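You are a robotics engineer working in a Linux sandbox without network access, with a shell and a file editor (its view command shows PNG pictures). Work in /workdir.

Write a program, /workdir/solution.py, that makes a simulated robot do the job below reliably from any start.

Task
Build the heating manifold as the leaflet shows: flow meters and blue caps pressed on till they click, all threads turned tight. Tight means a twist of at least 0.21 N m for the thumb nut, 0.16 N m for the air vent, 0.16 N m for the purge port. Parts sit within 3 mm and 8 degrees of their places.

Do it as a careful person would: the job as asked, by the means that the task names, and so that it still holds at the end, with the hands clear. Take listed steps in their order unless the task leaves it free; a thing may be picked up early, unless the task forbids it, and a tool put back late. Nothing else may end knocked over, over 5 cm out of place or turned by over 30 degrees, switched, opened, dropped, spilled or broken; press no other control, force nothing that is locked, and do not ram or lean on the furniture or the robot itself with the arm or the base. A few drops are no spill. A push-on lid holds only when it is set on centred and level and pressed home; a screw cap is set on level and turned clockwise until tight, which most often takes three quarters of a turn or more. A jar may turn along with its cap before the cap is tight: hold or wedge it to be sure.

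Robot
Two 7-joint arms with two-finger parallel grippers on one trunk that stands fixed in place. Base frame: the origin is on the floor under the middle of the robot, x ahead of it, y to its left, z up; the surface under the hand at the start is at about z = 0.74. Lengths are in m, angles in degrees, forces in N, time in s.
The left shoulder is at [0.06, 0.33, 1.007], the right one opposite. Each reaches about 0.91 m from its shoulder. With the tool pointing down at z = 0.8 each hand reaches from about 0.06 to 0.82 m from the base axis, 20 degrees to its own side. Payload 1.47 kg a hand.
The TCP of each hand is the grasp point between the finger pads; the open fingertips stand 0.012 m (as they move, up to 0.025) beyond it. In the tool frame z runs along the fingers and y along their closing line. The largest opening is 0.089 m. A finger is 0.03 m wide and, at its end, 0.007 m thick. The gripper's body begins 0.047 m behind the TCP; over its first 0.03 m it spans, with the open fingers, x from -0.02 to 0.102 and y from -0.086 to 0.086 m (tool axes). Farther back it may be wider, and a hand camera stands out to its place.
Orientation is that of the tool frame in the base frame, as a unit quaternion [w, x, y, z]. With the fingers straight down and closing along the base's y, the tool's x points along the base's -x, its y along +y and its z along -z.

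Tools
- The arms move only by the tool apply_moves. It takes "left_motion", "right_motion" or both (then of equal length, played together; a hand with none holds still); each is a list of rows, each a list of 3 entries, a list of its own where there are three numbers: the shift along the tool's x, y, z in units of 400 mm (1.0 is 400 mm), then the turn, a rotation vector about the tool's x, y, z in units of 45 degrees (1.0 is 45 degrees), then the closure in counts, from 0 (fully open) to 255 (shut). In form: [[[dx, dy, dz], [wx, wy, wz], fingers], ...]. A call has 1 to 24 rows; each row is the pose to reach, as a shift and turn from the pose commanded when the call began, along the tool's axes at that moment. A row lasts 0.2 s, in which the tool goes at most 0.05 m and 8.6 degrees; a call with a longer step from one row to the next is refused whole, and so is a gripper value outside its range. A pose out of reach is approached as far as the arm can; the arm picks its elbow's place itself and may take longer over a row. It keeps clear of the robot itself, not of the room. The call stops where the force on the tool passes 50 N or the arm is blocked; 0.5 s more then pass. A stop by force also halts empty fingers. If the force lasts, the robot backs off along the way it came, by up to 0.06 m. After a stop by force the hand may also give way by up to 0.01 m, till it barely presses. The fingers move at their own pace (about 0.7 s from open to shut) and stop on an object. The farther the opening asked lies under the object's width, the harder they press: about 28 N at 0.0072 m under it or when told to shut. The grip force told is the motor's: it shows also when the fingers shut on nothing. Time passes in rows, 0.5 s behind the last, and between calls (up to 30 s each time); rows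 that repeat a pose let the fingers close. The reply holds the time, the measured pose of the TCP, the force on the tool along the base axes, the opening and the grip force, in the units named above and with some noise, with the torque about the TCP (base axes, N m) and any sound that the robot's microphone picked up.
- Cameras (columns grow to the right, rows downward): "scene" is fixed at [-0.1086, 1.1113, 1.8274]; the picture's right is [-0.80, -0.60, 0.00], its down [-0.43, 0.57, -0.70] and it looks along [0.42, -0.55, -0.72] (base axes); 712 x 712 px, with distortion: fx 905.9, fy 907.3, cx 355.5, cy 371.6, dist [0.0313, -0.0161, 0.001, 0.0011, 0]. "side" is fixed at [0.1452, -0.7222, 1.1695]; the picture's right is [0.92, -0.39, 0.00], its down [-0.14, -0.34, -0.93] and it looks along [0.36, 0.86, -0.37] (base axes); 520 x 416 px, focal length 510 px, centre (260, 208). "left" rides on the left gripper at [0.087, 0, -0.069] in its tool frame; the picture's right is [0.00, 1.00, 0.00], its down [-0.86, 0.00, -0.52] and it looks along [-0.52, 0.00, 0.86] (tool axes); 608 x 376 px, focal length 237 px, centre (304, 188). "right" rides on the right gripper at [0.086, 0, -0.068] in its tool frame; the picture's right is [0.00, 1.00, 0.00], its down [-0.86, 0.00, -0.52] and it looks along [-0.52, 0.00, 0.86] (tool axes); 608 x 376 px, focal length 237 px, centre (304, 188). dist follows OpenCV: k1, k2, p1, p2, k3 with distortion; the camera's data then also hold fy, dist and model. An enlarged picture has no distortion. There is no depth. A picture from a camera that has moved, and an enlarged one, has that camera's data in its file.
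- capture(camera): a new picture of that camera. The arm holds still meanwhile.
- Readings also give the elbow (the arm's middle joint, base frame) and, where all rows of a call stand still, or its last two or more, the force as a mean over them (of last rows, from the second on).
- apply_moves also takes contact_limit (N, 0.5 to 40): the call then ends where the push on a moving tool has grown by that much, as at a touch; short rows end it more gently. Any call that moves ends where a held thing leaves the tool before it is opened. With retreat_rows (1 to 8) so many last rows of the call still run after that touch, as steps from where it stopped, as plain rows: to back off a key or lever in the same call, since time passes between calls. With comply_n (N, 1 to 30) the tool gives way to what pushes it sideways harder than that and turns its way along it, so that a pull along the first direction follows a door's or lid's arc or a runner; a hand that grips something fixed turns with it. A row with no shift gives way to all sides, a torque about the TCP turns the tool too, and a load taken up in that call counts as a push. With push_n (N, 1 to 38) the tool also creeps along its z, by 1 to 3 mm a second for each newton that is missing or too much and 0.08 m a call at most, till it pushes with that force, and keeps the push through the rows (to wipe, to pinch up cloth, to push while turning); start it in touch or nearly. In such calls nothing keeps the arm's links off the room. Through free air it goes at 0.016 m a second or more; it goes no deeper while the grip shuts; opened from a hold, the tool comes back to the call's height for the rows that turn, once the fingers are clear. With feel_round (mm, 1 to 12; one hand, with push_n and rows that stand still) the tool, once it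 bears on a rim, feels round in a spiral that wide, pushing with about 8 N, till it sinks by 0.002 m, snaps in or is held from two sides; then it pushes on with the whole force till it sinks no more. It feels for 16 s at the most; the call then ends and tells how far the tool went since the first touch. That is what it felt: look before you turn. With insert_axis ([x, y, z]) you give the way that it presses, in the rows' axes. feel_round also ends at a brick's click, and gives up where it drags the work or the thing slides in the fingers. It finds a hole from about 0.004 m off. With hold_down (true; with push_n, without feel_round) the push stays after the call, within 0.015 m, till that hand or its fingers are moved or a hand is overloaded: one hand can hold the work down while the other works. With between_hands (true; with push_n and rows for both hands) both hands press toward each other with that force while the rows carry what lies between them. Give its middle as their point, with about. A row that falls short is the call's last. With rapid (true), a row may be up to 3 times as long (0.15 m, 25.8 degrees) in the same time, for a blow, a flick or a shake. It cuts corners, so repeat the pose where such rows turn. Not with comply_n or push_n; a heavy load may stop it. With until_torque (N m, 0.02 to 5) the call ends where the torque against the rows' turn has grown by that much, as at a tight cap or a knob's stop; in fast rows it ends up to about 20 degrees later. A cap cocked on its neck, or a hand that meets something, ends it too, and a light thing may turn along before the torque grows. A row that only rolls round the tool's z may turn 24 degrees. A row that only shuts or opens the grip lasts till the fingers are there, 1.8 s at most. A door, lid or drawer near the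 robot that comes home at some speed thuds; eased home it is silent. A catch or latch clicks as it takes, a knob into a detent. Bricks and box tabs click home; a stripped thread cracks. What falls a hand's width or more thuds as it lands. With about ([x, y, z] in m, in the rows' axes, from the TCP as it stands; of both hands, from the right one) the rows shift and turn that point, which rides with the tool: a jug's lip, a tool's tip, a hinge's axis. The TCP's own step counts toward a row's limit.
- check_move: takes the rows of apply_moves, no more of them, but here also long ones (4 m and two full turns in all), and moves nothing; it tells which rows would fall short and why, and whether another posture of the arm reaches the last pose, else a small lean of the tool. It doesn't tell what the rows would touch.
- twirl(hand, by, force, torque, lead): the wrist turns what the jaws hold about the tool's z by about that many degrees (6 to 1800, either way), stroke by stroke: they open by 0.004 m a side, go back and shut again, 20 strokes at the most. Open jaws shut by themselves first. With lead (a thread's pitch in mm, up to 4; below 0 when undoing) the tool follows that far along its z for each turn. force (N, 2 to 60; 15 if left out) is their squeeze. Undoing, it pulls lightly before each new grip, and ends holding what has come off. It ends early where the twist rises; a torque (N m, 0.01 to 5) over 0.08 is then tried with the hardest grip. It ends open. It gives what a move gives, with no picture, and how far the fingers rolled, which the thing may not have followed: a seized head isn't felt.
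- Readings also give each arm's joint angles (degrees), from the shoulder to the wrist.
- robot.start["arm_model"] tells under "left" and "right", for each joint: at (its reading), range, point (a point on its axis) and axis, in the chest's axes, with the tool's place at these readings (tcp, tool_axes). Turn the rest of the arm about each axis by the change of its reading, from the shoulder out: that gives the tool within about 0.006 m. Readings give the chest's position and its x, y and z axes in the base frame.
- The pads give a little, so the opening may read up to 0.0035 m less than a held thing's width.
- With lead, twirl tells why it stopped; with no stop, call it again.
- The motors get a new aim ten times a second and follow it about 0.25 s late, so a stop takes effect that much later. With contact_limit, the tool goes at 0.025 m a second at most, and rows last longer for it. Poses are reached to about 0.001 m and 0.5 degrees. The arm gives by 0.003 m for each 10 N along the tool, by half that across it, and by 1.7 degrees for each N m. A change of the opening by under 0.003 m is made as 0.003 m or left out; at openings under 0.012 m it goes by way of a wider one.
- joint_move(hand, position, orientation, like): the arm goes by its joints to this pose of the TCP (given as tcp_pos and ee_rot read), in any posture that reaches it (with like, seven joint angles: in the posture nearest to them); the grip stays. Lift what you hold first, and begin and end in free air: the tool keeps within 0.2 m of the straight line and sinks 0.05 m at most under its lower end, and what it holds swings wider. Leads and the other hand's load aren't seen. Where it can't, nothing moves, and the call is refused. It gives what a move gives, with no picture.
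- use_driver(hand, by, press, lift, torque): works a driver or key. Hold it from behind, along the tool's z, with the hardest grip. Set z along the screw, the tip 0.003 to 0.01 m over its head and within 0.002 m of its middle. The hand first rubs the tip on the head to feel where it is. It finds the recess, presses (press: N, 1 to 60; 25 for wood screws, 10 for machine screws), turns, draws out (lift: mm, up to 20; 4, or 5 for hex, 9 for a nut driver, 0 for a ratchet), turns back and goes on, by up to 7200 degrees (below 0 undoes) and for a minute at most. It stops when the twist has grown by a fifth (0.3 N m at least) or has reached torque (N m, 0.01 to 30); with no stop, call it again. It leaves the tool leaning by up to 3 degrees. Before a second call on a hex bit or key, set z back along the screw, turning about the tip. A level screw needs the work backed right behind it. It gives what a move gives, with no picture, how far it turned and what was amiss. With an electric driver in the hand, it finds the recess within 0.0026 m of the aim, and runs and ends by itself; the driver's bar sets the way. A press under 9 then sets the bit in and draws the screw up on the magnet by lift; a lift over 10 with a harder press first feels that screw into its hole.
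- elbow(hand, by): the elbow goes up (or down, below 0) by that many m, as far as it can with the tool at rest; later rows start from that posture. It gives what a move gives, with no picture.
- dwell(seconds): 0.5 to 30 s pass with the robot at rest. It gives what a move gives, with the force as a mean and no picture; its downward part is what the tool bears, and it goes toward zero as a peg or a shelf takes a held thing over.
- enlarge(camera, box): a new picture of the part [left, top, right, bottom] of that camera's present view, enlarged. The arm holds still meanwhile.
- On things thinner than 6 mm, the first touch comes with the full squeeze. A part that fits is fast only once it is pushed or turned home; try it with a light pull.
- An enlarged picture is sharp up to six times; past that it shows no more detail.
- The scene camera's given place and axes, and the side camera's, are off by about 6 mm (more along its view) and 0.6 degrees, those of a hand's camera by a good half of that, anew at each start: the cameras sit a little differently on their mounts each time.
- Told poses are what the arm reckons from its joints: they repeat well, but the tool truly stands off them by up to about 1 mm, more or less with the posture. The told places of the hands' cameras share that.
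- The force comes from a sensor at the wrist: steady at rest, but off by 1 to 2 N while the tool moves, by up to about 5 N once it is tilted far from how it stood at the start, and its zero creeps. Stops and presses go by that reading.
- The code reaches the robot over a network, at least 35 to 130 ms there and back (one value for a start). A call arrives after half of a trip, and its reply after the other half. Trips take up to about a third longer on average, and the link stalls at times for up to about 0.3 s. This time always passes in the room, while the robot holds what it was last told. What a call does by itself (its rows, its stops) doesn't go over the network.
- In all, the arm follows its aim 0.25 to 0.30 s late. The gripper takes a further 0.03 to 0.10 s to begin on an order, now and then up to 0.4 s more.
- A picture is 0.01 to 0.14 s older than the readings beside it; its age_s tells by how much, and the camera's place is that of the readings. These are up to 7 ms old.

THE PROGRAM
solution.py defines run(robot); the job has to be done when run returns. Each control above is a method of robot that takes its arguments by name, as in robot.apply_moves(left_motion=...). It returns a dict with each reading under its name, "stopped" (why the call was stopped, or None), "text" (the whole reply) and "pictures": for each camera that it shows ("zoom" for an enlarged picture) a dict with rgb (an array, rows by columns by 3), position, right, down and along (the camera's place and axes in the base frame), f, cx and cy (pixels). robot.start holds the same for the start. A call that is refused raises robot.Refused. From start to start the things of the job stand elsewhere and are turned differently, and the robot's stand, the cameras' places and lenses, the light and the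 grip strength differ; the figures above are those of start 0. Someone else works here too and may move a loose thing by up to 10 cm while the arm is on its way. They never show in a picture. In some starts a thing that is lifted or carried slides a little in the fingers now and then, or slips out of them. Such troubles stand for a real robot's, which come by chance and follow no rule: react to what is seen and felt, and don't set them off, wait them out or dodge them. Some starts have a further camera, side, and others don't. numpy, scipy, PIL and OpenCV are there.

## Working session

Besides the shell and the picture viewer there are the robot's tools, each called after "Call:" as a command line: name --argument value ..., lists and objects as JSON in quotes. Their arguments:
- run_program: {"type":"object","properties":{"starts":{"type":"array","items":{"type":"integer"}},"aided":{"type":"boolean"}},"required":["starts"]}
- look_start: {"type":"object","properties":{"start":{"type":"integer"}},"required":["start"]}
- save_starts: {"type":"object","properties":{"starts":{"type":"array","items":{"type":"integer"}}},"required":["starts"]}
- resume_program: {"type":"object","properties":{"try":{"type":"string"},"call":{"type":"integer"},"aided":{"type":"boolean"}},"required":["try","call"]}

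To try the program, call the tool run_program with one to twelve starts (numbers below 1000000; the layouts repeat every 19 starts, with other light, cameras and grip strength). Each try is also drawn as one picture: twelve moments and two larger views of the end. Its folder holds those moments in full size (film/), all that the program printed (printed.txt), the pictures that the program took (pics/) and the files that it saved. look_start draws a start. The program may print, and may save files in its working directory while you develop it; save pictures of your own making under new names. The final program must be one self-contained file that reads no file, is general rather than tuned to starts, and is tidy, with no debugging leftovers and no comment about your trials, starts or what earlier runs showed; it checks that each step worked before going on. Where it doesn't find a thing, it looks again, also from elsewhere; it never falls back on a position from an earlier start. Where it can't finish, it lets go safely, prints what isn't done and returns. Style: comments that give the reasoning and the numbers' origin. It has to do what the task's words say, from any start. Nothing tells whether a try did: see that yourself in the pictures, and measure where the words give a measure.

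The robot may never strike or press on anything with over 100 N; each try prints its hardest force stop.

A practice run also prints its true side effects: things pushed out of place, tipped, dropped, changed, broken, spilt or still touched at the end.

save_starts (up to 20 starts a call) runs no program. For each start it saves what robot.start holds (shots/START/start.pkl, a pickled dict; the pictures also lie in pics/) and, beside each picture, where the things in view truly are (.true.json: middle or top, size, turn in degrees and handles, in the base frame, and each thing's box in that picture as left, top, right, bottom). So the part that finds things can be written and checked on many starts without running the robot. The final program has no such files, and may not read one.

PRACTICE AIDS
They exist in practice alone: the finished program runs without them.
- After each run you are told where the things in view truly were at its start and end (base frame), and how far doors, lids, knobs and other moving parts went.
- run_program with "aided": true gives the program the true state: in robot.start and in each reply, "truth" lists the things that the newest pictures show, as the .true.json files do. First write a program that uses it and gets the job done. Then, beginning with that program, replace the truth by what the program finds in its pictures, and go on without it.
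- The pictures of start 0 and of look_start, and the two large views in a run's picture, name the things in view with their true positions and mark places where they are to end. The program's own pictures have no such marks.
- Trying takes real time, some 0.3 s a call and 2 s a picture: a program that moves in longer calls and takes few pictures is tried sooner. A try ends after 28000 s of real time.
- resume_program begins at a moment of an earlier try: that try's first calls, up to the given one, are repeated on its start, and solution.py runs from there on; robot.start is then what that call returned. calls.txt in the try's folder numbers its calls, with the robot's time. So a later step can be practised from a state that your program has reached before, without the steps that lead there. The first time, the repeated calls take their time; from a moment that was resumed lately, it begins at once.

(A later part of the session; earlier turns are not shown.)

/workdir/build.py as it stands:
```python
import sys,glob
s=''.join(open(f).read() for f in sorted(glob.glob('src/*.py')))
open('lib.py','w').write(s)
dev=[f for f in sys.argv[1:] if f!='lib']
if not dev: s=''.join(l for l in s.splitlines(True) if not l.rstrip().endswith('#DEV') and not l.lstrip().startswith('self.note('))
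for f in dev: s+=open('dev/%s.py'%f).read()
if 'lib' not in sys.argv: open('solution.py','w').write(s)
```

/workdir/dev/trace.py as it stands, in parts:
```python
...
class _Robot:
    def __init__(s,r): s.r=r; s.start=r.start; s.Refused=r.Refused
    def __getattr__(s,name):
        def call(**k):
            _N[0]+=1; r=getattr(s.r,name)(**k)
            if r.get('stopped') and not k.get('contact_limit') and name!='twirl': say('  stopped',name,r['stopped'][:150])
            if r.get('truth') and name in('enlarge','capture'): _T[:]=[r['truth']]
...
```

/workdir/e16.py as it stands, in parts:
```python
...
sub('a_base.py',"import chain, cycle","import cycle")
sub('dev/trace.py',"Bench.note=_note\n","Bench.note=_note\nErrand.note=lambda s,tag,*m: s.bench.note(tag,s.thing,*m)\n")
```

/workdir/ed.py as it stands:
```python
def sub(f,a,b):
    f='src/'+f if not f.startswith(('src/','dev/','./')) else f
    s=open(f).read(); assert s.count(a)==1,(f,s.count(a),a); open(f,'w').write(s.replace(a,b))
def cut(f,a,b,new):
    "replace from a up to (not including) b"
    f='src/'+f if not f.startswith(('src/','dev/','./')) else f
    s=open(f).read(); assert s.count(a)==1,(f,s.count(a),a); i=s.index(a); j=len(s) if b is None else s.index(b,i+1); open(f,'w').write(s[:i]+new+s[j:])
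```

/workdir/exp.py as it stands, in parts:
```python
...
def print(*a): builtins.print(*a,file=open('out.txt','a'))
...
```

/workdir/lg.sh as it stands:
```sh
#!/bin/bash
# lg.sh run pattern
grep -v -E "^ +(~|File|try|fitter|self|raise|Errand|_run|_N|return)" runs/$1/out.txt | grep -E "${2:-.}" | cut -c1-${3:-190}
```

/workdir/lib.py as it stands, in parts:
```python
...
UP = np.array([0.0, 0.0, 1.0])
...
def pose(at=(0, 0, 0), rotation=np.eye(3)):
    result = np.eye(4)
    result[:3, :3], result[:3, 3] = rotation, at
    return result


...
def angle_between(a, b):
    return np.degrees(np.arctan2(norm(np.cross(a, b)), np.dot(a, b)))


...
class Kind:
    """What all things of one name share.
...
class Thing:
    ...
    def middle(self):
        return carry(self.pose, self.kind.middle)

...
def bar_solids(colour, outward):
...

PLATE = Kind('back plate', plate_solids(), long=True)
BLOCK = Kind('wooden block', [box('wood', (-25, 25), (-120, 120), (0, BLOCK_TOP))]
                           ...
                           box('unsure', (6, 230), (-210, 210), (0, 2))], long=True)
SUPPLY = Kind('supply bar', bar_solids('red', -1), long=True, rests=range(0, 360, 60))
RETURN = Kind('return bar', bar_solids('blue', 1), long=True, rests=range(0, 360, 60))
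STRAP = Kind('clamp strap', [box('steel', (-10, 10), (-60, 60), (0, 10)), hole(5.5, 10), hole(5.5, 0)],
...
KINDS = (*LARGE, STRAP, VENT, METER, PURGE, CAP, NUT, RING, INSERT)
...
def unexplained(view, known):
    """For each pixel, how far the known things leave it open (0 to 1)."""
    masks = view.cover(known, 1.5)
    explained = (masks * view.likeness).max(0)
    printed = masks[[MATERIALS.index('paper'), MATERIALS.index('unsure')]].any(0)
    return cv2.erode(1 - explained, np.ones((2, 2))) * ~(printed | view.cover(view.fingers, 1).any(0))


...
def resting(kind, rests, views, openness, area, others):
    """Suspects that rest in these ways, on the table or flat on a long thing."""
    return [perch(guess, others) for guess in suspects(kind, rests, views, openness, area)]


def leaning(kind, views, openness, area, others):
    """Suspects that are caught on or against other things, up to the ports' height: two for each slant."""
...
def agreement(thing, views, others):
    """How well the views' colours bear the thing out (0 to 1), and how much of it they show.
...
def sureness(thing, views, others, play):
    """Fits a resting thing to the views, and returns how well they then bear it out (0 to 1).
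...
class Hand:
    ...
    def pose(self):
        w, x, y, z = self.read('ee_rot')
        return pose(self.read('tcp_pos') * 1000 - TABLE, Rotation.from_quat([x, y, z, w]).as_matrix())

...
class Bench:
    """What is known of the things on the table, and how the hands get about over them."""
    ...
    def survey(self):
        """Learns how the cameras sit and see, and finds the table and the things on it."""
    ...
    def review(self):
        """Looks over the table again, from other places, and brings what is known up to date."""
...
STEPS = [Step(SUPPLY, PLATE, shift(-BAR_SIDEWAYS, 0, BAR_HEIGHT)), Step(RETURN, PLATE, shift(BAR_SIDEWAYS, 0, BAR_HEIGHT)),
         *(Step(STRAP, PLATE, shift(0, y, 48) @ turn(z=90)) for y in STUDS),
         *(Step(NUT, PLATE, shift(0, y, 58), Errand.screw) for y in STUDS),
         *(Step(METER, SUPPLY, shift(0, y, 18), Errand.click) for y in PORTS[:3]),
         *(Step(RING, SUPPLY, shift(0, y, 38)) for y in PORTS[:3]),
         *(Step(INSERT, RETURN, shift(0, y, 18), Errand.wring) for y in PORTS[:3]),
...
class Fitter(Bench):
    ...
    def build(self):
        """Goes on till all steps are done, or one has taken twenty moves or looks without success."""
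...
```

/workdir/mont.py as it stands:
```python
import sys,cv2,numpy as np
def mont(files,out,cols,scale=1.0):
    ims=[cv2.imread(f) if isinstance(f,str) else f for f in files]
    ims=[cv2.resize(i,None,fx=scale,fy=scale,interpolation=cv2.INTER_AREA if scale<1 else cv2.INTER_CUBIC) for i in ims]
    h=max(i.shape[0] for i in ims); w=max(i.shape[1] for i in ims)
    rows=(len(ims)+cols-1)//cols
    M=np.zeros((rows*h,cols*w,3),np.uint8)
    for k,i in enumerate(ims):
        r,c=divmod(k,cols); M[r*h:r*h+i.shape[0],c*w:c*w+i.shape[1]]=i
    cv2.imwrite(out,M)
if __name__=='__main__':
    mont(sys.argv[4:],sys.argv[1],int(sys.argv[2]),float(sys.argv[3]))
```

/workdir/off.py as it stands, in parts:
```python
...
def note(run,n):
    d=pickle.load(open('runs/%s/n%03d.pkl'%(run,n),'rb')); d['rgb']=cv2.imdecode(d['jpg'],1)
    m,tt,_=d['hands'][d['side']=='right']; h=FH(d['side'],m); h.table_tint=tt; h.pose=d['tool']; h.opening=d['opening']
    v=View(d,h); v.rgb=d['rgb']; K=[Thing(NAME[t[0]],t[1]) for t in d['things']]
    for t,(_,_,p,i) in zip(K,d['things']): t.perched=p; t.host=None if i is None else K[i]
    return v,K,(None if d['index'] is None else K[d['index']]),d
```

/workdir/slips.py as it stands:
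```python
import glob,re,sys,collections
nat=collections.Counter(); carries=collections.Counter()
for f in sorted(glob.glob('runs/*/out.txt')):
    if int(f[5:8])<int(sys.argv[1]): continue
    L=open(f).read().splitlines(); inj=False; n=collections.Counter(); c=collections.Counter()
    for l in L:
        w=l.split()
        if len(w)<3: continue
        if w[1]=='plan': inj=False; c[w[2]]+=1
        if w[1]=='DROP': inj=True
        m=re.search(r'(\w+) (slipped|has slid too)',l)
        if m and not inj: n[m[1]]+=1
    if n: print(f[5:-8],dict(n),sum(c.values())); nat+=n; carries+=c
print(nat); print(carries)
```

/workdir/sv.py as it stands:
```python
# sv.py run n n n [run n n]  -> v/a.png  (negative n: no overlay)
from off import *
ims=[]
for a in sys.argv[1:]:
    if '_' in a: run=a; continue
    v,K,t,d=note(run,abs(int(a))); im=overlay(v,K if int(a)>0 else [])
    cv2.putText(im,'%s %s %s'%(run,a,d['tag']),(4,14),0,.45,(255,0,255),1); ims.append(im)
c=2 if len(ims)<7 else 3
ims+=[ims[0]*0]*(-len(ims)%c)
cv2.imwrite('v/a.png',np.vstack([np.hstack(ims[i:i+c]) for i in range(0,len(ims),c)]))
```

Call:
resume_program --try "035_start2011" --call 149 --aided true

```text
start 2011: the program ran to its end; ended at 286 s after 0 calls; force stops 0; side effects: none; picture: runs/037_start2011/film.png
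truly, at the start (base frame, m): back plate middle [0.512, 0.197, 0.777], turned -89.0 degrees; supply bar middle [0.536, 0.445, 0.764], turned 2.0 degrees; return bar middle [0.47, -0.047, 0.764], turned 2.0 degrees; clamp strap middle [0.367, 0.226, 0.745], turned -34.0 degrees; clamp strap middle [0.372, 0.095, 0.745], turned -16.0 degrees; lock ring middle [0.512, 0.704, 0.746], turned 147.0 degrees; valve insert middle [0.556, -0.221, 0.754], turned -174.0 degrees; lock ring middle [0.395, 0.676, 0.746], turned -98.0 degrees; valve insert middle [0.636, 0.094, 0.754], turned 46.0 degrees; lock ring middle [0.33, 0.458, 0.746], turned -87.0 degrees; valve insert middle [0.426, -0.312, 0.754], turned -106.0 degrees; thumb nut middle [0.656, 0.554, 0.747], turned -174.0 degrees; thumb nut middle [0.636, 0.234, 0.747], turned 49.0 degrees; flow meter middle [0.445, 0.626, 0.749], turned -105.0 degrees; valve cap middle [0.453, -0.231, 0.756], turned -66.0 degrees; flow meter middle [0.37, 0.613, 0.749], turned 140.0 degrees
truly, at the end (base frame, m): back plate middle [0.512, 0.197, 0.777], turned -89.0 degrees; supply bar middle [0.462, 0.205, 0.778], turned -89.0 degrees; return bar middle [0.562, -0.088, 0.766], turned -21.0 degrees; clamp strap middle [0.365, 0.225, 0.745], turned -34.0 degrees; clamp strap middle [0.372, 0.095, 0.745], turned -16.0 degrees; lock ring middle [0.512, 0.704, 0.746], turned 147.0 degrees; valve insert middle [0.556, -0.221, 0.754], turned -174.0 degrees; lock ring middle [0.395, 0.676, 0.746], turned -98.0 degrees; valve insert middle [0.636, 0.094, 0.754], turned 46.0 degrees; lock ring middle [0.33, 0.458, 0.746], turned -87.0 degrees; valve insert middle [0.426, -0.312, 0.754], turned -106.0 degrees; thumb nut middle [0.656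, 0.554, 0.747], turned -174.0 degrees; thumb nut middle [0.636, 0.234, 0.747], turned 49.0 degrees; flow meter middle [0.445, 0.626, 0.749], turned -105.0 degrees; valve cap middle [0.453, -0.231, 0.756], turned -66.0 degrees; flow meter middle [0.37, 0.613, 0.749], turned 140.0 degrees
```

```bash
cd /workdir && cat runs/036_start2003/out.txt; grep -n "pictures" src/*.py
```

```text
0 Traceback (most recent call last):
  File "solution.py", line 2044, in run
    try: _run(_Robot(robot))
         ~~~~^^^^^^^^^^^^^^^
  File "solution.py", line 1990, in run
    fitter = Fitter(robot)
  File "solution.py", line 1354, in __init__
    self.hands = [Hand(robot, side) for side in ('left', 'right')]
                  ~~~~^^^^^^^^^^^^^
  File "solution.py", line 834, in __init__
    told = robot.start['pictures'][side]
           ~~~~~~~~~~~~~~~~~~~~~~~^^^^^^
KeyError: 'left'

0 end, cpu 0.37
src/b_shapes.py:4:# Every thing is a few convex solids.  Their sizes were measured in close pictures.
src/c_fit.py:3:# ------------------------------------------------------------------ pictures
src/c_fit.py:32:    """The table's colour in a camera's pictures: the commonest one in front of the robot."""
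src/c_fit.py:167:    """The rigid motion that lays outlines best on the pictures' edges.
src/d_hand.py:46:        told = robot.start['pictures'][side]
src/d_hand.py:90:        return View(reply['pictures']['zoom'], self)
src/f_bench.py:5:# Where each hand looks from, so that the pictures overlap and cover all that the arms can reach.
src/f_bench.py:47:        first, views = [View(hand.robot.start['pictures'][hand.side], hand) for hand in self.hands], []
```

```bash
cd /workdir && python3 - <<'EOF'
from ed import *
sub('dev/trace.py',"    def __init__(s,r): s.r=r; s.start=r.start; s.Refused=r.Refused\n","""    def __init__(s,r):
        s.r=r; s.start=r.start; s.Refused=r.Refused
        if 'left' not in s.start.get('pictures',{}) or 'right' not in s.start['pictures']:
            a=r.capture(camera='left')['pictures']; s.start=dict(r.dwell(seconds=.5)); s.start['pictures']={**a,**r.capture(camera='right')['pictures']}
""")
EOF
cat > mkrestore.py <<'EOF'
"""python3 mkrestore.py RUN n : dev/restore.py makes survey() load the beliefs of note n (then build.py trace restore)"""
import sys,pickle,numpy as np
d=pickle.load(open('runs/%s/n%03d.pkl'%(sys.argv[1],int(sys.argv[2])),'rb'))
S=dict(things=[(n,p.round(4).tolist(),bool(q),i) for n,p,q,i in d['things']],area=d['area'].tolist(),spots=np.array(d['spots']).tolist(),hands=[(m.tolist(),t.tolist()) for m,t,_ in d['hands']])
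open('dev/restore.py','w').write('''

_S=%r
def _survey(self):
    N={k.name:k for k in KINDS}; self.things=[Thing(N[t[0]],np.array(t[1])) for t in _S['things']]
    for t,(_,_,p,i) in zip(self.things,_S['things']): t.perched=p; t.host=None if i is None else self.things[i]
    for s in STEPS:
        for t in self.things:
            if t.kind is s.kind and t.host and t.host.kind is s.host and norm((t.pose-t.host.pose@s.seat)[:3,3])<4: t.step=s
    self.area=np.array(_S['area']); self.spots=list(np.array(_S['spots'])); self.walls=ConvexHull(self.spots).equations-[0,0,20]
    for h,(m,t) in zip(self.hands,_S['hands']): h.mount=np.array(m); h.table_tint=np.array(t)
    self.review()
Bench.survey=_survey
'''%S)
EOF
python3 mkrestore.py 035_start2003 30 && python3 build.py trace drop weak restore
```

```text
(no output)
```

Call:
resume_program --try "035_start2003" --call 127 --aided true

```text
start 2003: the program ran to its end; ended at 1745 s after 668 calls; force stops 0; side effects: none; picture: runs/038_start2003/film.png
truly, at the start (base frame, m): back plate middle [0.392, 0.222, 0.777], turned -90.0 degrees; supply bar middle [0.509, 0.505, 0.764], turned 179.0 degrees; return bar middle [0.377, -0.017, 0.764], turned 1.0 degrees; clamp strap middle [0.251, 0.356, 0.745], turned -18.0 degrees; clamp strap middle [0.277, 0.155, 0.745], turned -4.0 degrees; lock ring middle [0.552, 0.601, 0.746], turned 68.0 degrees; valve insert middle [0.273, 0.056, 0.754], turned 102.0 degrees; lock ring middle [0.255, 0.637, 0.746], turned -16.0 degrees; valve insert middle [0.606, 0.024, 0.754], turned -113.0 degrees; lock ring middle [0.319, 0.643, 0.746], turned 179.0 degrees; valve insert middle [0.462, -0.198, 0.754], turned 118.0 degrees; thumb nut middle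 [0.624, 0.248, 0.747], turned 179.0 degrees; thumb nut middle [0.592, 0.185, 0.747], turned -153.0 degrees; flow meter middle [0.324, 0.427, 0.749], turned 118.0 degrees; valve cap middle [0.669, -0.083, 0.756], turned 58.0 degrees; flow meter middle [0.529, 0.279, 0.749], turned -148.0 degrees
truly, at the end (base frame, m): back plate middle [0.392, 0.222, 0.777], turned -90.0 degrees; supply bar middle [0.44, 0.47, 0.771], turned 180.0 degrees; return bar middle [0.377, -0.017, 0.764], turned 1.0 degrees; clamp strap middle [0.257, 0.355, 0.745], turned -14.0 degrees; clamp strap middle [0.277, 0.155, 0.745], turned -4.0 degrees; lock ring middle [0.552, 0.601, 0.746], turned 68.0 degrees; valve insert middle [0.273, 0.056, 0.754], turned 102.0 degrees; lock ring middle [0.255, 0.637, 0.746], turned -16.0 degrees; valve insert middle [0.606, 0.024, 0.754], turned -113.0 degrees; lock ring middle [0.319, 0.643, 0.746], turned 179.0 degrees; valve insert middle [0.462, -0.198, 0.754], turned 118.0 degrees; thumb nut middle [0.624, 0.248, 0.747], turned 179.0 degrees; thumb nut middle [0.592, 0.185, 0.747], turned -153.0 degrees; flow meter middle [0.313, 0.447, 0.749], turned 116.0 degrees; valve cap middle [0.669, -0.083, 0.756], turned 58.0 degrees; flow meter middle [0.529, 0.279, 0.749], turned -148.0 degrees
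Looking again: the supply bar is not where it was.
Looking again: no supply bar is in sight.
Looking again: no supply bar is in sight.
Looking again: no supply bar is in sight.
Looking again: no supply bar is in sight.
Looking again: no supply bar is in sight.
Looking again: no supply bar is in sight.
Looking again: no supply bar is in sight.
Looking again: no supply bar is in sight.
Not fitted: supply bar, return bar, clamp strap, clamp strap, thumb nut, thumb nut, flow meter, flow meter, flow meter, lock ring, lock ring, lock ring, valve insert, valve insert, valve insert, valve cap, valve cap, valve cap, purge port, air vent
```

```bash
cd /workdir && ./lg.sh 038_start2003 . 210 | head -70
```

```text
28 review  n001 n008
28 gone  (supply bar [499.9 499.6  54.1]) (clamp strap [252.  355.7   5. ])
28 restored bar [499.9 499.6  54.1] 0
37 examine strap n009 n010 [252.  355.7   5. ] (0.16 0 -100 False False) (0.07 3 150 True False) (0.05 27 -68 True False) (0.04 11 -80 True False) TRUE [-1.  -0.3  0. ] tilt 0/0
37 plan bar left [499.9 499.6  54.1] 5.02 back plate [350.4 224.2] [0, 0] 32.40
40 look bar n011 0.00 (0.01 0.46) [-0.5  1.2 -0. ]
43 TROUBLE  the supply bar is not where it was
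68 review  n012 n019
68 gone  (flow meter [324.6 427.1   9.6])
68 found meter [322.  430.1  10.1] 95.61 0.35
77 examine meter n020 n021 [322.  430.1  10.1] (0.14 94 118 True False) TRUE [-0.   0.1  0.1] tilt 94/96
83 examine meter n022 n023 [324.6 427.1   9.6] (0.14 94 118 False False) (0.12 157 171 True False) (0.12 168 97 True False) (0.11 163 -102 True False) TRUE [-0.8 -3.8 -0.4] tilt 94/94
90 examine bar n024 n025 [499.9 499.6  54.1]
96 examine strap n026 n027 [252.  355.7   5. ] (0.17 0 -109 False False) (0.07 9 154 True False) (0.06 45 -69 True False) (0.05 26 -70 True False) TRUE [-1.  -0.3  0.1] tilt 0/0
96 TROUBLE  no supply bar is in sight
122 review  n028 n035
122 gone 
130 examine meter n036 n037 [322.  430.1  10.1] (0.13 159 -160 True False) (0.12 95 119 True False) (0.11 159 -99 True False) (0.11 175 -108 True False) TRUE [-0.   0.1  0.1] tilt 94/96
136 examine meter n038 n039 [324.6 427.1   9.6] (0.13 94 118 False False) (0.12 167 86 True False) (0.11 158 -179 True False) (0.11 60 -109 True False) TRUE [-0.8 -3.8 -0.4] tilt 94/94
143 examine bar n040 n041 [499.9 499.6  54.1]
149 examine strap n042 n043 [252.  355.7   5. ] (0.17 0 -114 False False) (0.05 26 -70 True False) (0.04 11 -84 True False) (0.03 19 -59 True False) TRUE [-0.9 -0.3  0.1] tilt 0/0
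149 TROUBLE  no supply bar is in sight
175 review  n044 n051
175 gone 
185 examine meter n052 n053 [322.  430.1  10.1] (0.13 136 -159 True False) (0.13 158 -159 True False) (0.12 159 174 True False) (0.12 168 81 True False) TRUE [-0.   0.1  0.1] tilt 94/96
191 examine meter n054 n055 [324.6 427.1   9.6] (0.13 94 118 False False) (0.12 158 177 True False) (0.12 168 103 True False) (0.11 160 -103 True False) TRUE [-0.8 -3.8 -0.4] tilt 94/94
198 examine bar n056 n057 [499.9 499.6  54.1]
204 examine strap n058 n059 [252.  355.7   5. ] (0.17 0 70 False False) (0.07 9 174 True False) (0.05 26 -70 True False) (0.04 10 -86 True False) TRUE [-1.  -0.3  0.1] tilt 0/0
204 TROUBLE  no supply bar is in sight
231 review  n060 n067
231 gone 
240 examine meter n068 n069 [322.  430.1  10.1] (0.13 157 -154 True False) (0.13 137 -158 True False) (0.11 94 120 True False) (0.11 168 78 True False) TRUE [-0.   0.1  0.1] tilt 94/96
246 examine meter n070 n071 [324.6 427.1   9.6] (0.13 94 118 False False) (0.10 172 -109 True False) (0.09 12 -29 True False) (0.08 154 177 True False) TRUE [-0.8 -3.8 -0.4] tilt 94/94
246 TROUBLE  no supply bar is in sight
274 review  n072 n079
274 gone 
274 TROUBLE  no supply bar is in sight
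301 review  n080 n087
301 gone 
301 TROUBLE  no supply bar is in sight
329 review  n088 n095
329 gone 
329 TROUBLE  no supply bar is in sight
355 review  n096 n103
355 gone 
355 TROUBLE  no supply bar is in sight
384 review  n104 n111
384 gone 
384 found bar [324.3 368.   23. ] 90.69 0.32
384 found meter [257.4 384.6   9.6] 94.00 0.26
393 examine meter n112 n113 [260.7 391.3   9.6] (0.28 94 68 False False) (0.26 96 65 True False) (0.24 86 -112 False False) (0.23 98 65 True False)
393 plan bar left [324.3 368.   23. ] -6.46 None [322.2 373.7] [-1, -1] 36
397 look bar n114 0.32 (0.55 0.95) [-0.4  0.2  1.6] TRUE [-0.8  0.5 -0.3] tilt 91/92
405 rests bar n115 0.25 True [ 1.5 -2.3  0. ] TRUE [-0.1  0.2 -6.7] tilt 56/55
411 examine bar n116 n117 [324.9 371.8  31.8] (0.41 56 -68 True False) (0.40 56 -68 True False) (0.40 56 -68 True False) (0.40 56 -68 True False) TRUE [-1.1  1.3 -0.5] tilt 56/56
411 plan bar left [324.9 371.8  31.8] -10.30 None [323.  376.4] [-3, -3] 36
415 look bar n118 0.31 (0.54 0.96) [ 0.  -1.4  0.6] TRUE [-1.  -0.3  0.2] tilt 56/56
423 rests bar n119 0.29 False [ 1.9 -2.5 -3.9] TRUE [-1.2  0.5  1.8] tilt 2/3
430 examine bar n120 n121 [325.  374.   29.7] (0.39 2 2 True False) (0.39 2 3 True False) (0.39 2 2 True False) (0.39 2 2 True False) TRUE [-0.6  1.7  0.4] tilt 2/2
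430 plan bar left [325.  374.   29.7] 0.02 None [348.5 414.6] [-2, -2] 32.40
433 look bar n122 0.34 (0.56 1.00) [ 0.1 -0.4 -1.4] TRUE [-1.1  1.  -0.7] tilt 2/2
441 rests bar n123 0.42 False [ 0.9  0.9 -0. ] TRUE [-2.2  0.1  0.5] tilt 3/2
447 examine bar n124 n125 [399.3 449.   27.2] (0.32 2 -13 True False) (0.13 52 123 True False) (0.13 44 122 True False) (0.10 123 -46 True False)
447 plan bar left [399.3 449.   27.2] 13.06 None [530. 510.] [-2, 0] 32.40
450 look bar n126 0.26 (0.51 0.45) [-0.1 -0.4  0. ]
455 hold bar n127 0.62 -0.00 -1.00 -0.0:0.33 0.1:0.33 -0.1:0.32 6.0:0.21
458 hold bar n128 0.59 0.07 -1.00 0.1:0.33 1.7:0.33 -0.0:0.33 8.5:0.21
458 line bar 1 [0. 0. 0.]
463 bear bar 4.5/0.0 2.7/-0.0 0.9/0.0 | 0.30 [ 0.8  0.2 -0.3] [ 0.1 -0.  -1. ] 
463 down bar 0.30 [0.1 0.  1. ] 32.00
```

```bash
cd /workdir && cat > e20.py <<'EOF'
from ed import *
sub('b_shapes.py',"bar_solids('red', -1), long=True, rests=range(0, 360, 60))","bar_solids('red', -1), long=True, rests=BAR_RESTS)")
sub('b_shapes.py',"bar_solids('blue', 1), long=True, rests=range(0, 360, 60))","bar_solids('blue', 1), long=True, rests=BAR_RESTS)")
sub('b_shapes.py',"PLATE = Kind(","BAR_RESTS = (0, 60, -60, 95, -95, 135, -135, 180)       # on a flat of its hexagons, or on ports or outlets\nPLATE = Kind(")
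EOF
python3 e20.py; cat > t49.py <<'EOF'
from off import *
import lib
for run,ns,K,true in [('038_start2003',n,SUPPLY,(325,368)) for n in (1,12,28,44,60)]+[('035_start2011',n,RETURN,(571,-90)) for n in (32,42)]:
    far=[note(run,n)[0] for n in range(ns,ns+8)]; _,things,_,d=note(run,ns)
    things=[t for t in things if t.kind is not K]; t0=time.time()
    op=[unexplained(v,things) for v in far]
    G=resting(K,K.rests,far,op,d['area'],things); L=leaning(K,far,op,d['area'],things); t1=time.time()
    R=[]
    for i,g in enumerate(G+L):
        if norm(g.middle[:2]-true)<70:
            a=agreement(g,far,things)[0]; r0=round(angle_between(g.axis,UP)); s=sureness(g,far,things,12); R.append((round(s,2),'L' if i>=len(G) else 'R',r0,round(a,2),round(angle_between(g.axis,UP)),round(norm(g.middle[:2]-true))))
    print(ns,len(G),len(L),'%.0fs'%(t1-t0),*[' '.join(map(str,r))+' |' for r in sorted(R,reverse=True)[:5]],flush=True)
EOF
python3 t49.py
```

```text
1 6 16 23s 0.33 L 95 0.45 90 1 | 0.33 L 95 0.41 90 1 | 0.33 L 95 0.39 90 1 | 0.32 L 95 0.4 90 1 | 0.32 L 95 0.38 90 1 |
12 1 16 20s 0.32 L 95 0.34 91 0 | 0.32 L 95 0.33 91 0 | 0.32 L 95 0.31 91 0 | 0.31 L 95 0.35 91 0 | 0.23 R 95 0.34 95 1 |
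28 4 16 22s 0.3 R 95 0.39 95 1 |
44 3 16 20s 0.35 L 95 0.43 92 0 |
60 1 16 19s 0.34 L 95 0.45 91 1 | 0.33 L 95 0.45 91 1 | 0.33 L 95 0.4 91 1 | 0.3 R 95 0.4 95 2 | 0.17 L 95 0.39 84 16 |
32 1 16 19s 0.35 L 95 0.47 107 1 | 0.35 L 95 0.45 107 1 | 0.35 L 95 0.44 107 1 | 0.35 L 95 0.43 107 1 | 0.35 L 60 0.38 107 1 |
42 3 16 18s 0.37 L 95 0.5 107 1 | 0.37 L 95 0.45 107 1 | 0.37 L 95 0.44 107 1 | 0.36 L 95 0.47 107 1 | 0.36 L 95 0.47 106 1 |
```

```bash
cd /workdir && python3 build.py trace drop weak restore
```

```text
(no output)
```

Call:
resume_program --try "035_start2003" --call 127 --aided true

```text
start 2003: the program ran to its end; ended at 1659 s after 797 calls; force stops 0; side effects: none; picture: runs/039_start2003/film.png
truly, at the start (base frame, m): back plate middle [0.392, 0.222, 0.777], turned -90.0 degrees; supply bar middle [0.509, 0.505, 0.764], turned 179.0 degrees; return bar middle [0.377, -0.017, 0.764], turned 1.0 degrees; clamp strap middle [0.251, 0.356, 0.745], turned -18.0 degrees; clamp strap middle [0.277, 0.155, 0.745], turned -4.0 degrees; lock ring middle [0.552, 0.601, 0.746], turned 68.0 degrees; valve insert middle [0.273, 0.056, 0.754], turned 102.0 degrees; lock ring middle [0.255, 0.637, 0.746], turned -16.0 degrees; valve insert middle [0.606, 0.024, 0.754], turned -113.0 degrees; lock ring middle [0.319, 0.643, 0.746], turned 179.0 degrees; valve insert middle [0.462, -0.198, 0.754], turned 118.0 degrees; thumb nut middle [0.624, 0.248, 0.747], turned 179.0 degrees; thumb nut middle [0.592, 0.185, 0.747], turned -153.0 degrees; flow meter middle [0.324, 0.427, 0.749], turned 118.0 degrees; valve cap middle [0.669, -0.083, 0.756], turned 58.0 degrees; flow meter middle [0.529, 0.279, 0.749], turned -148.0 degrees
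truly, at the end (base frame, m): back plate middle [0.392, 0.222, 0.777], turned -90.0 degrees; supply bar middle [0.343, 0.232, 0.778], turned -90.0 degrees; return bar middle [0.442, 0.23, 0.778], turned -90.0 degrees; clamp strap middle [0.28, 0.359, 0.745], turned -10.0 degrees; clamp strap middle [0.392, 0.344, 0.793], turned 90.0 degrees; lock ring middle [0.552, 0.601, 0.746], turned 68.0 degrees; valve insert middle [0.273, 0.056, 0.754], turned 102.0 degrees; lock ring middle [0.255, 0.637, 0.746], turned -16.0 degrees; valve insert middle [0.606, 0.024, 0.754], turned -113.0 degrees; lock ring middle [0.319, 0.643, 0.746], turned 179.0 degrees; valve insert middle [0.462, -0.198, 0.754], turned 118.0 degrees; thumb nut middle [0.624, 0.248, 0.747], turned 179.0 degrees; thumb nut middle [0.592, 0.185, 0.747], turned -153.0 degrees; flow meter middle [0.322, 0.432, 0.749], turned 119.0 degrees; valve cap middle [0.669, -0.083, 0.756], turned 58.0 degrees; flow meter middle [0.529, 0.279, 0.749], turned -148.0 degrees
Looking again: the supply bar is not where it was.
Looking again: there is no way to get at the clamp strap.
Looking again: there is no way to get at the clamp strap.
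Looking again: there is no way to get at the clamp strap.
Looking again: there is no way to get at the clamp strap.
Looking again: there is no way to get at the clamp strap.
Looking again: there is no way to get at the clamp strap.
Looking again: there is no way to get at the clamp strap.
Looking again: there is no way to get at the clamp strap.
Looking again: there is no way to get at the clamp strap.
Looking again: there is no way to get at the clamp strap.
Looking again: there is no way to get at the clamp strap.
Looking again: there is no way to get at the clamp strap.
Looking again: there is no way to get at the clamp strap.
Looking again: there is no way to get at the clamp strap.
Looking again: there is no way to get at the clamp strap.
Looking again: there is no way to get at the clamp strap.
Looking again: there is no way to get at the clamp strap.
Looking again: there is no way to get at the clamp strap.
Looking again: there is no way to get at the clamp strap.
Looking again: there is no way to get at the clamp strap.
Not fitted: clamp strap, thumb nut, thumb nut, flow meter, flow meter, flow meter, lock ring, lock ring, lock ring, valve insert, valve insert, valve insert, valve cap, valve cap, valve cap, purge port, air vent
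```

```bash
cd /workdir && ./lg.sh 039_start2003 "plan bar|examine|TROUBLE|HOME|found|bear (cap|meter).*/[12][0-9]\.|inspect (cap|meter)" 210 | head -60; python3 mkrestore.py 035_start2011 31 && python3 build.py trace drop weak restore
```

```text
28 found bar [324.9 368.6  24.1] 89.77 0.32
37 examine strap n009 n010 [250.7 357.    5. ] (0.45 0 72 False False) (0.07 72 166 True False) (0.07 108 -14 True False) (0.06 86 -9 True False) TRUE [0.3 1.  0.1] tilt 0/0
37 plan bar left [324.9 368.6  24.1] -6.28 None [322.8 374.2] [-1, -1] 36
55 examine bar n013 n014 [324.6 371.4  31.7] (0.44 57 -68 True False) (0.43 57 -68 True False) (0.43 57 -68 True False) (0.42 57 -68 True False) TRUE [-0.8  0.8 -0.5] tilt 57/57
55 plan bar left [324.6 371.4  31.7] -10.39 None [322.7 376. ] [-3, -3] 36
74 examine bar n017 n018 [324.3 375.   29.9] (0.47 2 -6 True False) (0.46 2 -7 True False) (0.46 2 -7 True False) (0.46 2 -7 True False) TRUE [-1.   1.6  0.6] tilt 2/2
74 plan bar left [324.3 375.   29.9] 0.02 None [389.5 399.8] [-2, -2] 32.40
91 examine bar n021 n022 [389.3 400.9  28.5] (0.46 2 -9 True False) (0.46 2 -9 True False) (0.46 2 -9 True False) (0.46 2 -10 True False) TRUE [-1.   1.4 -0.7] tilt 2/2
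91 plan bar left [389.3 400.9  28.5] 16.18 None [330. 510.] [-32, -30] 32.40
97 TROUBLE  the supply bar is not where it was
123 found bar [390.1 400.6  29.1] 1.81 0.28
123 found meter [322.7 432.3   9.6] 94.00 0.58
132 examine meter n032 n033 [322.5 432.7   9.6] (0.59 94 120 False False) (0.59 94 120 False False) (0.54 94 120 True False) (0.53 94 120 True False) TRUE [-0.8  0.3  0.6] tilt 94/94
132 found strap [280.7 359.7   4. ] 51.78 0.53
139 examine strap n034 n035 [281.9 362.5   8.5] (0.37 41 -8 True False) (0.33 31 -68 True False) (0.18 97 -17 True False) (0.18 83 163 True False) TRUE [-1.9  3.5  3.5] tilt 0/41
139 plan bar left [390.1 400.6  29.1] 8.26 None [330. 510.] [-2, 0] 32.40
161 plan bar left [327.2 509.7  24. ] 7.52 back plate [350.4 224.2] [0, 0] 32.40
191 plan bar left [387.5 -24.6  24. ] 4.66 back plate [435.5 222.5] [0, 0] 32.40
245 TROUBLE  there is no way to get at the clamp strap
271 TROUBLE  there is no way to get at the clamp strap
298 TROUBLE  there is no way to get at the clamp strap
327 TROUBLE  there is no way to get at the clamp strap
357 TROUBLE  there is no way to get at the clamp strap
383 TROUBLE  there is no way to get at the clamp strap
410 TROUBLE  there is no way to get at the clamp strap
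437 TROUBLE  there is no way to get at the clamp strap
466 TROUBLE  there is no way to get at the clamp strap
494 TROUBLE  there is no way to get at the clamp strap
520 TROUBLE  there is no way to get at the clamp strap
547 TROUBLE  there is no way to get at the clamp strap
574 TROUBLE  there is no way to get at the clamp strap
603 TROUBLE  there is no way to get at the clamp strap
631 TROUBLE  there is no way to get at the clamp strap
656 TROUBLE  there is no way to get at the clamp strap
684 TROUBLE  there is no way to get at the clamp strap
711 TROUBLE  there is no way to get at the clamp strap
740 TROUBLE  there is no way to get at the clamp strap
767 TROUBLE  there is no way to get at the clamp strap
```

Call:
resume_program --try "035_start2011" --call 149 --aided true

```text
start 2011: the program ran to its end; ended at 2170 s after 718 calls; force stops 0; side effects: none; picture: runs/040_start2011/film.png
truly, at the start (base frame, m): back plate middle [0.512, 0.197, 0.777], turned -89.0 degrees; supply bar middle [0.536, 0.445, 0.764], turned 2.0 degrees; return bar middle [0.47, -0.047, 0.764], turned 2.0 degrees; clamp strap middle [0.367, 0.226, 0.745], turned -34.0 degrees; clamp strap middle [0.372, 0.095, 0.745], turned -16.0 degrees; lock ring middle [0.512, 0.704, 0.746], turned 147.0 degrees; valve insert middle [0.556, -0.221, 0.754], turned -174.0 degrees; lock ring middle [0.395, 0.676, 0.746], turned -98.0 degrees; valve insert middle [0.636, 0.094, 0.754], turned 46.0 degrees; lock ring middle [0.33, 0.458, 0.746], turned -87.0 degrees; valve insert middle [0.426, -0.312, 0.754], turned -106.0 degrees; thumb nut middle [0.656, 0.554, 0.747], turned -174.0 degrees; thumb nut middle [0.636, 0.234, 0.747], turned 49.0 degrees; flow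 meter middle [0.445, 0.626, 0.749], turned -105.0 degrees; valve cap middle [0.453, -0.231, 0.756], turned -66.0 degrees; flow meter middle [0.37, 0.613, 0.749], turned 140.0 degrees
truly, at the end (base frame, m): back plate middle [0.512, 0.197, 0.777], turned -89.0 degrees; supply bar middle [0.462, 0.205, 0.778], turned -89.0 degrees; return bar middle [0.621, 0.409, 0.769], turned 1.0 degrees; clamp strap middle [0.365, 0.225, 0.745], turned -34.0 degrees; clamp strap middle [0.372, 0.095, 0.745], turned -16.0 degrees; lock ring middle [0.512, 0.704, 0.746], turned 147.0 degrees; valve insert middle [0.556, -0.221, 0.754], turned -174.0 degrees; lock ring middle [0.395, 0.676, 0.746], turned -98.0 degrees; valve insert middle [0.636, 0.094, 0.754], turned 46.0 degrees; lock ring middle [0.33, 0.458, 0.746], turned -87.0 degrees; valve insert middle [0.426, -0.312, 0.754], turned -106.0 degrees; thumb nut middle [0.656, 0.554, 0.747], turned -174.0 degrees; thumb nut middle [0.636, 0.234, 0.747], turned 49.0 degrees; flow meter middle [0.445, 0.626, 0.749], turned -105.0 degrees; valve cap middle [0.453, -0.231, 0.756], turned -66.0 degrees; flow meter middle [0.37, 0.613, 0.749], turned 140.0 degrees
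Looking again: the return bar is not where it was.
Looking again: the return bar is not where it was.
Looking again: the return bar is not where it was.
Looking again: the return bar is not where it was.
Looking again: the right hand did not get where it was sent (out of reach).
Looking again: the return bar is not where it was.
Looking again: the return bar is not where it was.
Looking again: the return bar is not where it was.
Looking again: the return bar is not where it was.
Looking again: no return bar is in sight.
Looking again: no return bar is in sight.
Looking again: no return bar is in sight.
Looking again: no return bar is in sight.
Looking again: no return bar is in sight.
Looking again: no return bar is in sight.
Looking again: no return bar is in sight.
Looking again: no return bar is in sight.
Looking again: no return bar is in sight.
Not fitted: return bar, clamp strap, clamp strap, thumb nut, thumb nut, flow meter, flow meter, flow meter, lock ring, lock ring, lock ring, valve insert, valve insert, valve insert, valve cap, valve cap, valve cap, purge port, air vent
```

```bash
cd /workdir && ./lg.sh 040_start2011 "bar|TROUBLE|SHORT|found" 200 | head -44
```

```text
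26 gone  (return bar [478.2 -54.1  53.3])
26 restored bar [478.2 -54.1  53.3] 0
26 plan bar left [478.2 -54.1  53.3] 4.63 back plate [555.6 197.7] [0, 0] 32.40
32 look bar n009 0.02 (0.11 0.54) [ 0.6 -1.5 -0. ]
35 TROUBLE  the return bar is not where it was
67 examine bar n018 n019 [571.7 -89.9  18.4] (0.33 106 -111 True False) (0.33 106 -111 True False) (0.32 106 -111 True False) (0.32 106 -111 True False) TRUE [ 0.5  0.  -0.4] tilt 106/106
67 restored bar [571.7 -89.9  18.4] 0
67 plan bar left [571.7 -89.9  18.4] -6.34 None [573.7 -84.4] [0, 0] 36
73 look bar n020 0.00 (0.00 0) [0.5 0.3 0.9] TRUE [0.  0.2 0.4] tilt 106/106
76 TROUBLE  the return bar is not where it was
101 found port [ 681.3 -168.7   13. ] 90.00 0.34
115 examine bar n031 n032 [571.3 -90.   17.5] (0.35 106 -111 True False) (0.35 106 -111 True False) (0.35 106 -111 True False) (0.16 82 -108 True False) TRUE [ 0.9  0.1 -1.3] tilt 106/106
115 restored bar [571.3 -90.   17.5] 1
115 plan bar right [571.3 -90.   17.5] -4.80 None [573.3 -84.6] [-24, -23] 36
118 look bar n033 0.00 (0.00 0) [0.5 0.6 0.2] TRUE [-0.1 -0.3 -1.1] tilt 106/106
121 TROUBLE  the return bar is not where it was
156 examine bar n042 n043 [571.1 -90.1  17.5] (0.34 106 -111 True False) (0.34 106 -111 True False) (0.16 80 -110 True False) TRUE [ 1.1  0.1 -1.3] tilt 106/106
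156 restored bar [571.1 -90.1  17.5] 2
156 plan bar right [571.1 -90.1  17.5] -4.27 None [573.2 -84.7] [-24, -23] 36
160 look bar n044 0.48 (0.69 1.00) [1.  0.3 0.6] TRUE [-0.3  0.5 -0.7] tilt 106/107
168 rests bar n045 0.51 True [-0.6 -1.6 -0. ] TRUE [-0.1  0.2 -1. ] tilt 73/70
175 examine bar n046 n047 [569.9 -91.5  21.2] (0.49 70 -111 False False) (0.49 73 -111 True False) (0.48 73 -111 True False) (0.48 73 -111 True False) TRUE [ 0.7 -0.2 -0.8] tilt 73/70
175 plan bar right [569.9 -91.5  21.2] -4.71 None [571.9 -86.2] [0, 0] 36
178 look bar n048 0.00 (0.00 0) [0.4 1.9 0. ] TRUE [ 0.6  0.4 -1.4] tilt 73/70
181 TROUBLE  the return bar is not where it was
210 found bar [570.  -91.6  21.2] 70.00 0.26
210 plan bar right [570.  -91.6  21.2] -2.68 None [572.1 -86.3] [0, 0] 36
215 look bar n057 0.27 (0.49 0.95) [-0.2 -0.   0. ] TRUE [-0.3  1.1 -0.1] tilt 73/70
223 rests bar n058 0.16 True [ 1.3  2.6 -0. ] TRUE [ -0.  -13.6  -6.6] tilt 73/22
229 TROUBLE  the right hand did not get where it was sent (out of reach)
257 gone  (purge port [ 681.6 -168.4   13. ]) (return bar [572.6 -85.8  24.7])
257 found bar [568.1 -96.3  22.2] 72.58 0.36
257 found port [ 679.1 -173.5   13. ] 90.00 0.56
265 plan bar left [568.1 -96.3  22.2] 10.59 None [630.  415.2] [0, 0] 46
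272 look bar n069 0.45 (0.70 0.69) [0.  0.8 0.5] TRUE [0.4 0.  0.8] tilt 73/72
277 hold bar n070 0.73 0.50 -1.00 0.5:0.51 0.6:0.51 0.7:0.51 0.8:0.50 TRUE [ 0.7 -1.1  1.1] tilt 73/72
281 hold bar n071 0.73 0.83 -1.00 0.8:0.45 0.8:0.45 0.9:0.45 1.1:0.45 TRUE [ 0.7 -1.1  1.4] tilt 61/60
281 line bar 1 [0. 0. 0.]
288 bear bar 3.9/0.0 2.3/0.0 1.8/2.3 1.9/6.2 1.9/8.3 1.9/8.4 | 1.86 [ 0.3  0.3 -2. ] [-0.6  4.6 -7. ] 
288 down bar 1.86 [-0.6 -0.4  8.4] 46.00
291 rests bar n072 0.26 False [ 1.4 -3.7 -0.4] TRUE [-0.5  0.2  1.8] tilt 73/60
297 examine bar n073 n074 [630.5 406.8  21.5] (0.43 73 -90 True False) (0.42 73 -90 True False) (0.42 73 -90 True False) (0.42 73 -90 True False) TRUE [ 0.5 -0.  -0.3] tilt 73/73
297 plan bar left [630.5 406.8  21.5] -5.97 None [630.5 412.6] [-18, -22] 36
302 look bar n075 0.00 (0.00 0) [ 0.2 -0.   0.6] TRUE [-0.2 -0.1  0.4] tilt 73/73
```

```bash
cd /workdir && cat > t50.py <<'EOF'
from off import *
for run,ns in(('040_start2011',(44,45,57,58)),('039_start2003',(11,12,15,16))):
  for n in ns:
    v,things,t,d=note(run,n); print(n,d['tag'],v.tool[:3,3],'lean %.0f'%np.degrees(np.arcsin(v.tool[2,1])),'%.0f'%v.opening)
EOF
python3 t50.py; sed -n '/^21[0-9] /p;/^22[0-9] /p' runs/040_start2011/out.txt | cut -c1-200; sed -n '/^36[3-9] /p;/^37[0-9] /p' runs/040_start2011/calls.txt | tr '\n' ';'; python3 sv.py 040_start2011 57 58
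```

```text
44 look [416.8 -44.9  85.6] lean 16 50
45 rests [432.2  -5.3  89.6] lean -20 50
57 look [416.6 -73.3  72.5] lean 40 43
58 rests [429.7 -40.   44.6] lean 20 50
11 look [463.3 428.5  89.5] lean 0 50
12 rests [447.4 467.9  82.1] lean 35 50
15 look [474.3 399.1  82.6] lean -27 50
16 rests [450.5 463.6  85.5] lean 30 50
210 review  n049 n056
210 group plate 0.51 [-0.4 -0.4 -0. ]
210 gone 
210 found bar [570.  -91.6  21.2] 70.00 0.26
210 plan bar right [570.  -91.6  21.2] -2.68 None [572.1 -86.3] [0, 0] 36
215 look bar n057 0.27 (0.49 0.95) [-0.2 -0.   0. ] TRUE [-0.3  1.1 -0.1] tilt 73/70
223 rests bar n058 0.16 True [ 1.3  2.6 -0. ] TRUE [ -0.  -13.6  -6.6] tilt 73/22
229 TROUBLE  the right hand did not get where it was sent (out of reach)
363 841.4 s apply_moves;364 845.0 s apply_moves;365 846.3 s elbow;366 847.6 s apply_moves;367 847.7 s enlarge;368 849.3 s apply_moves;369 851.5 s apply_moves;370 852.8 s apply_moves;371 855.2 s apply_moves;372 856.3 s apply_moves;373 857.6 s apply_moves;374 858.5 s apply_moves;375 858.6 s enlarge;376 859.9 s apply_moves;377 864.2 s apply_moves;378 865.7 s elbow;379 866.9 s apply_moves;
```

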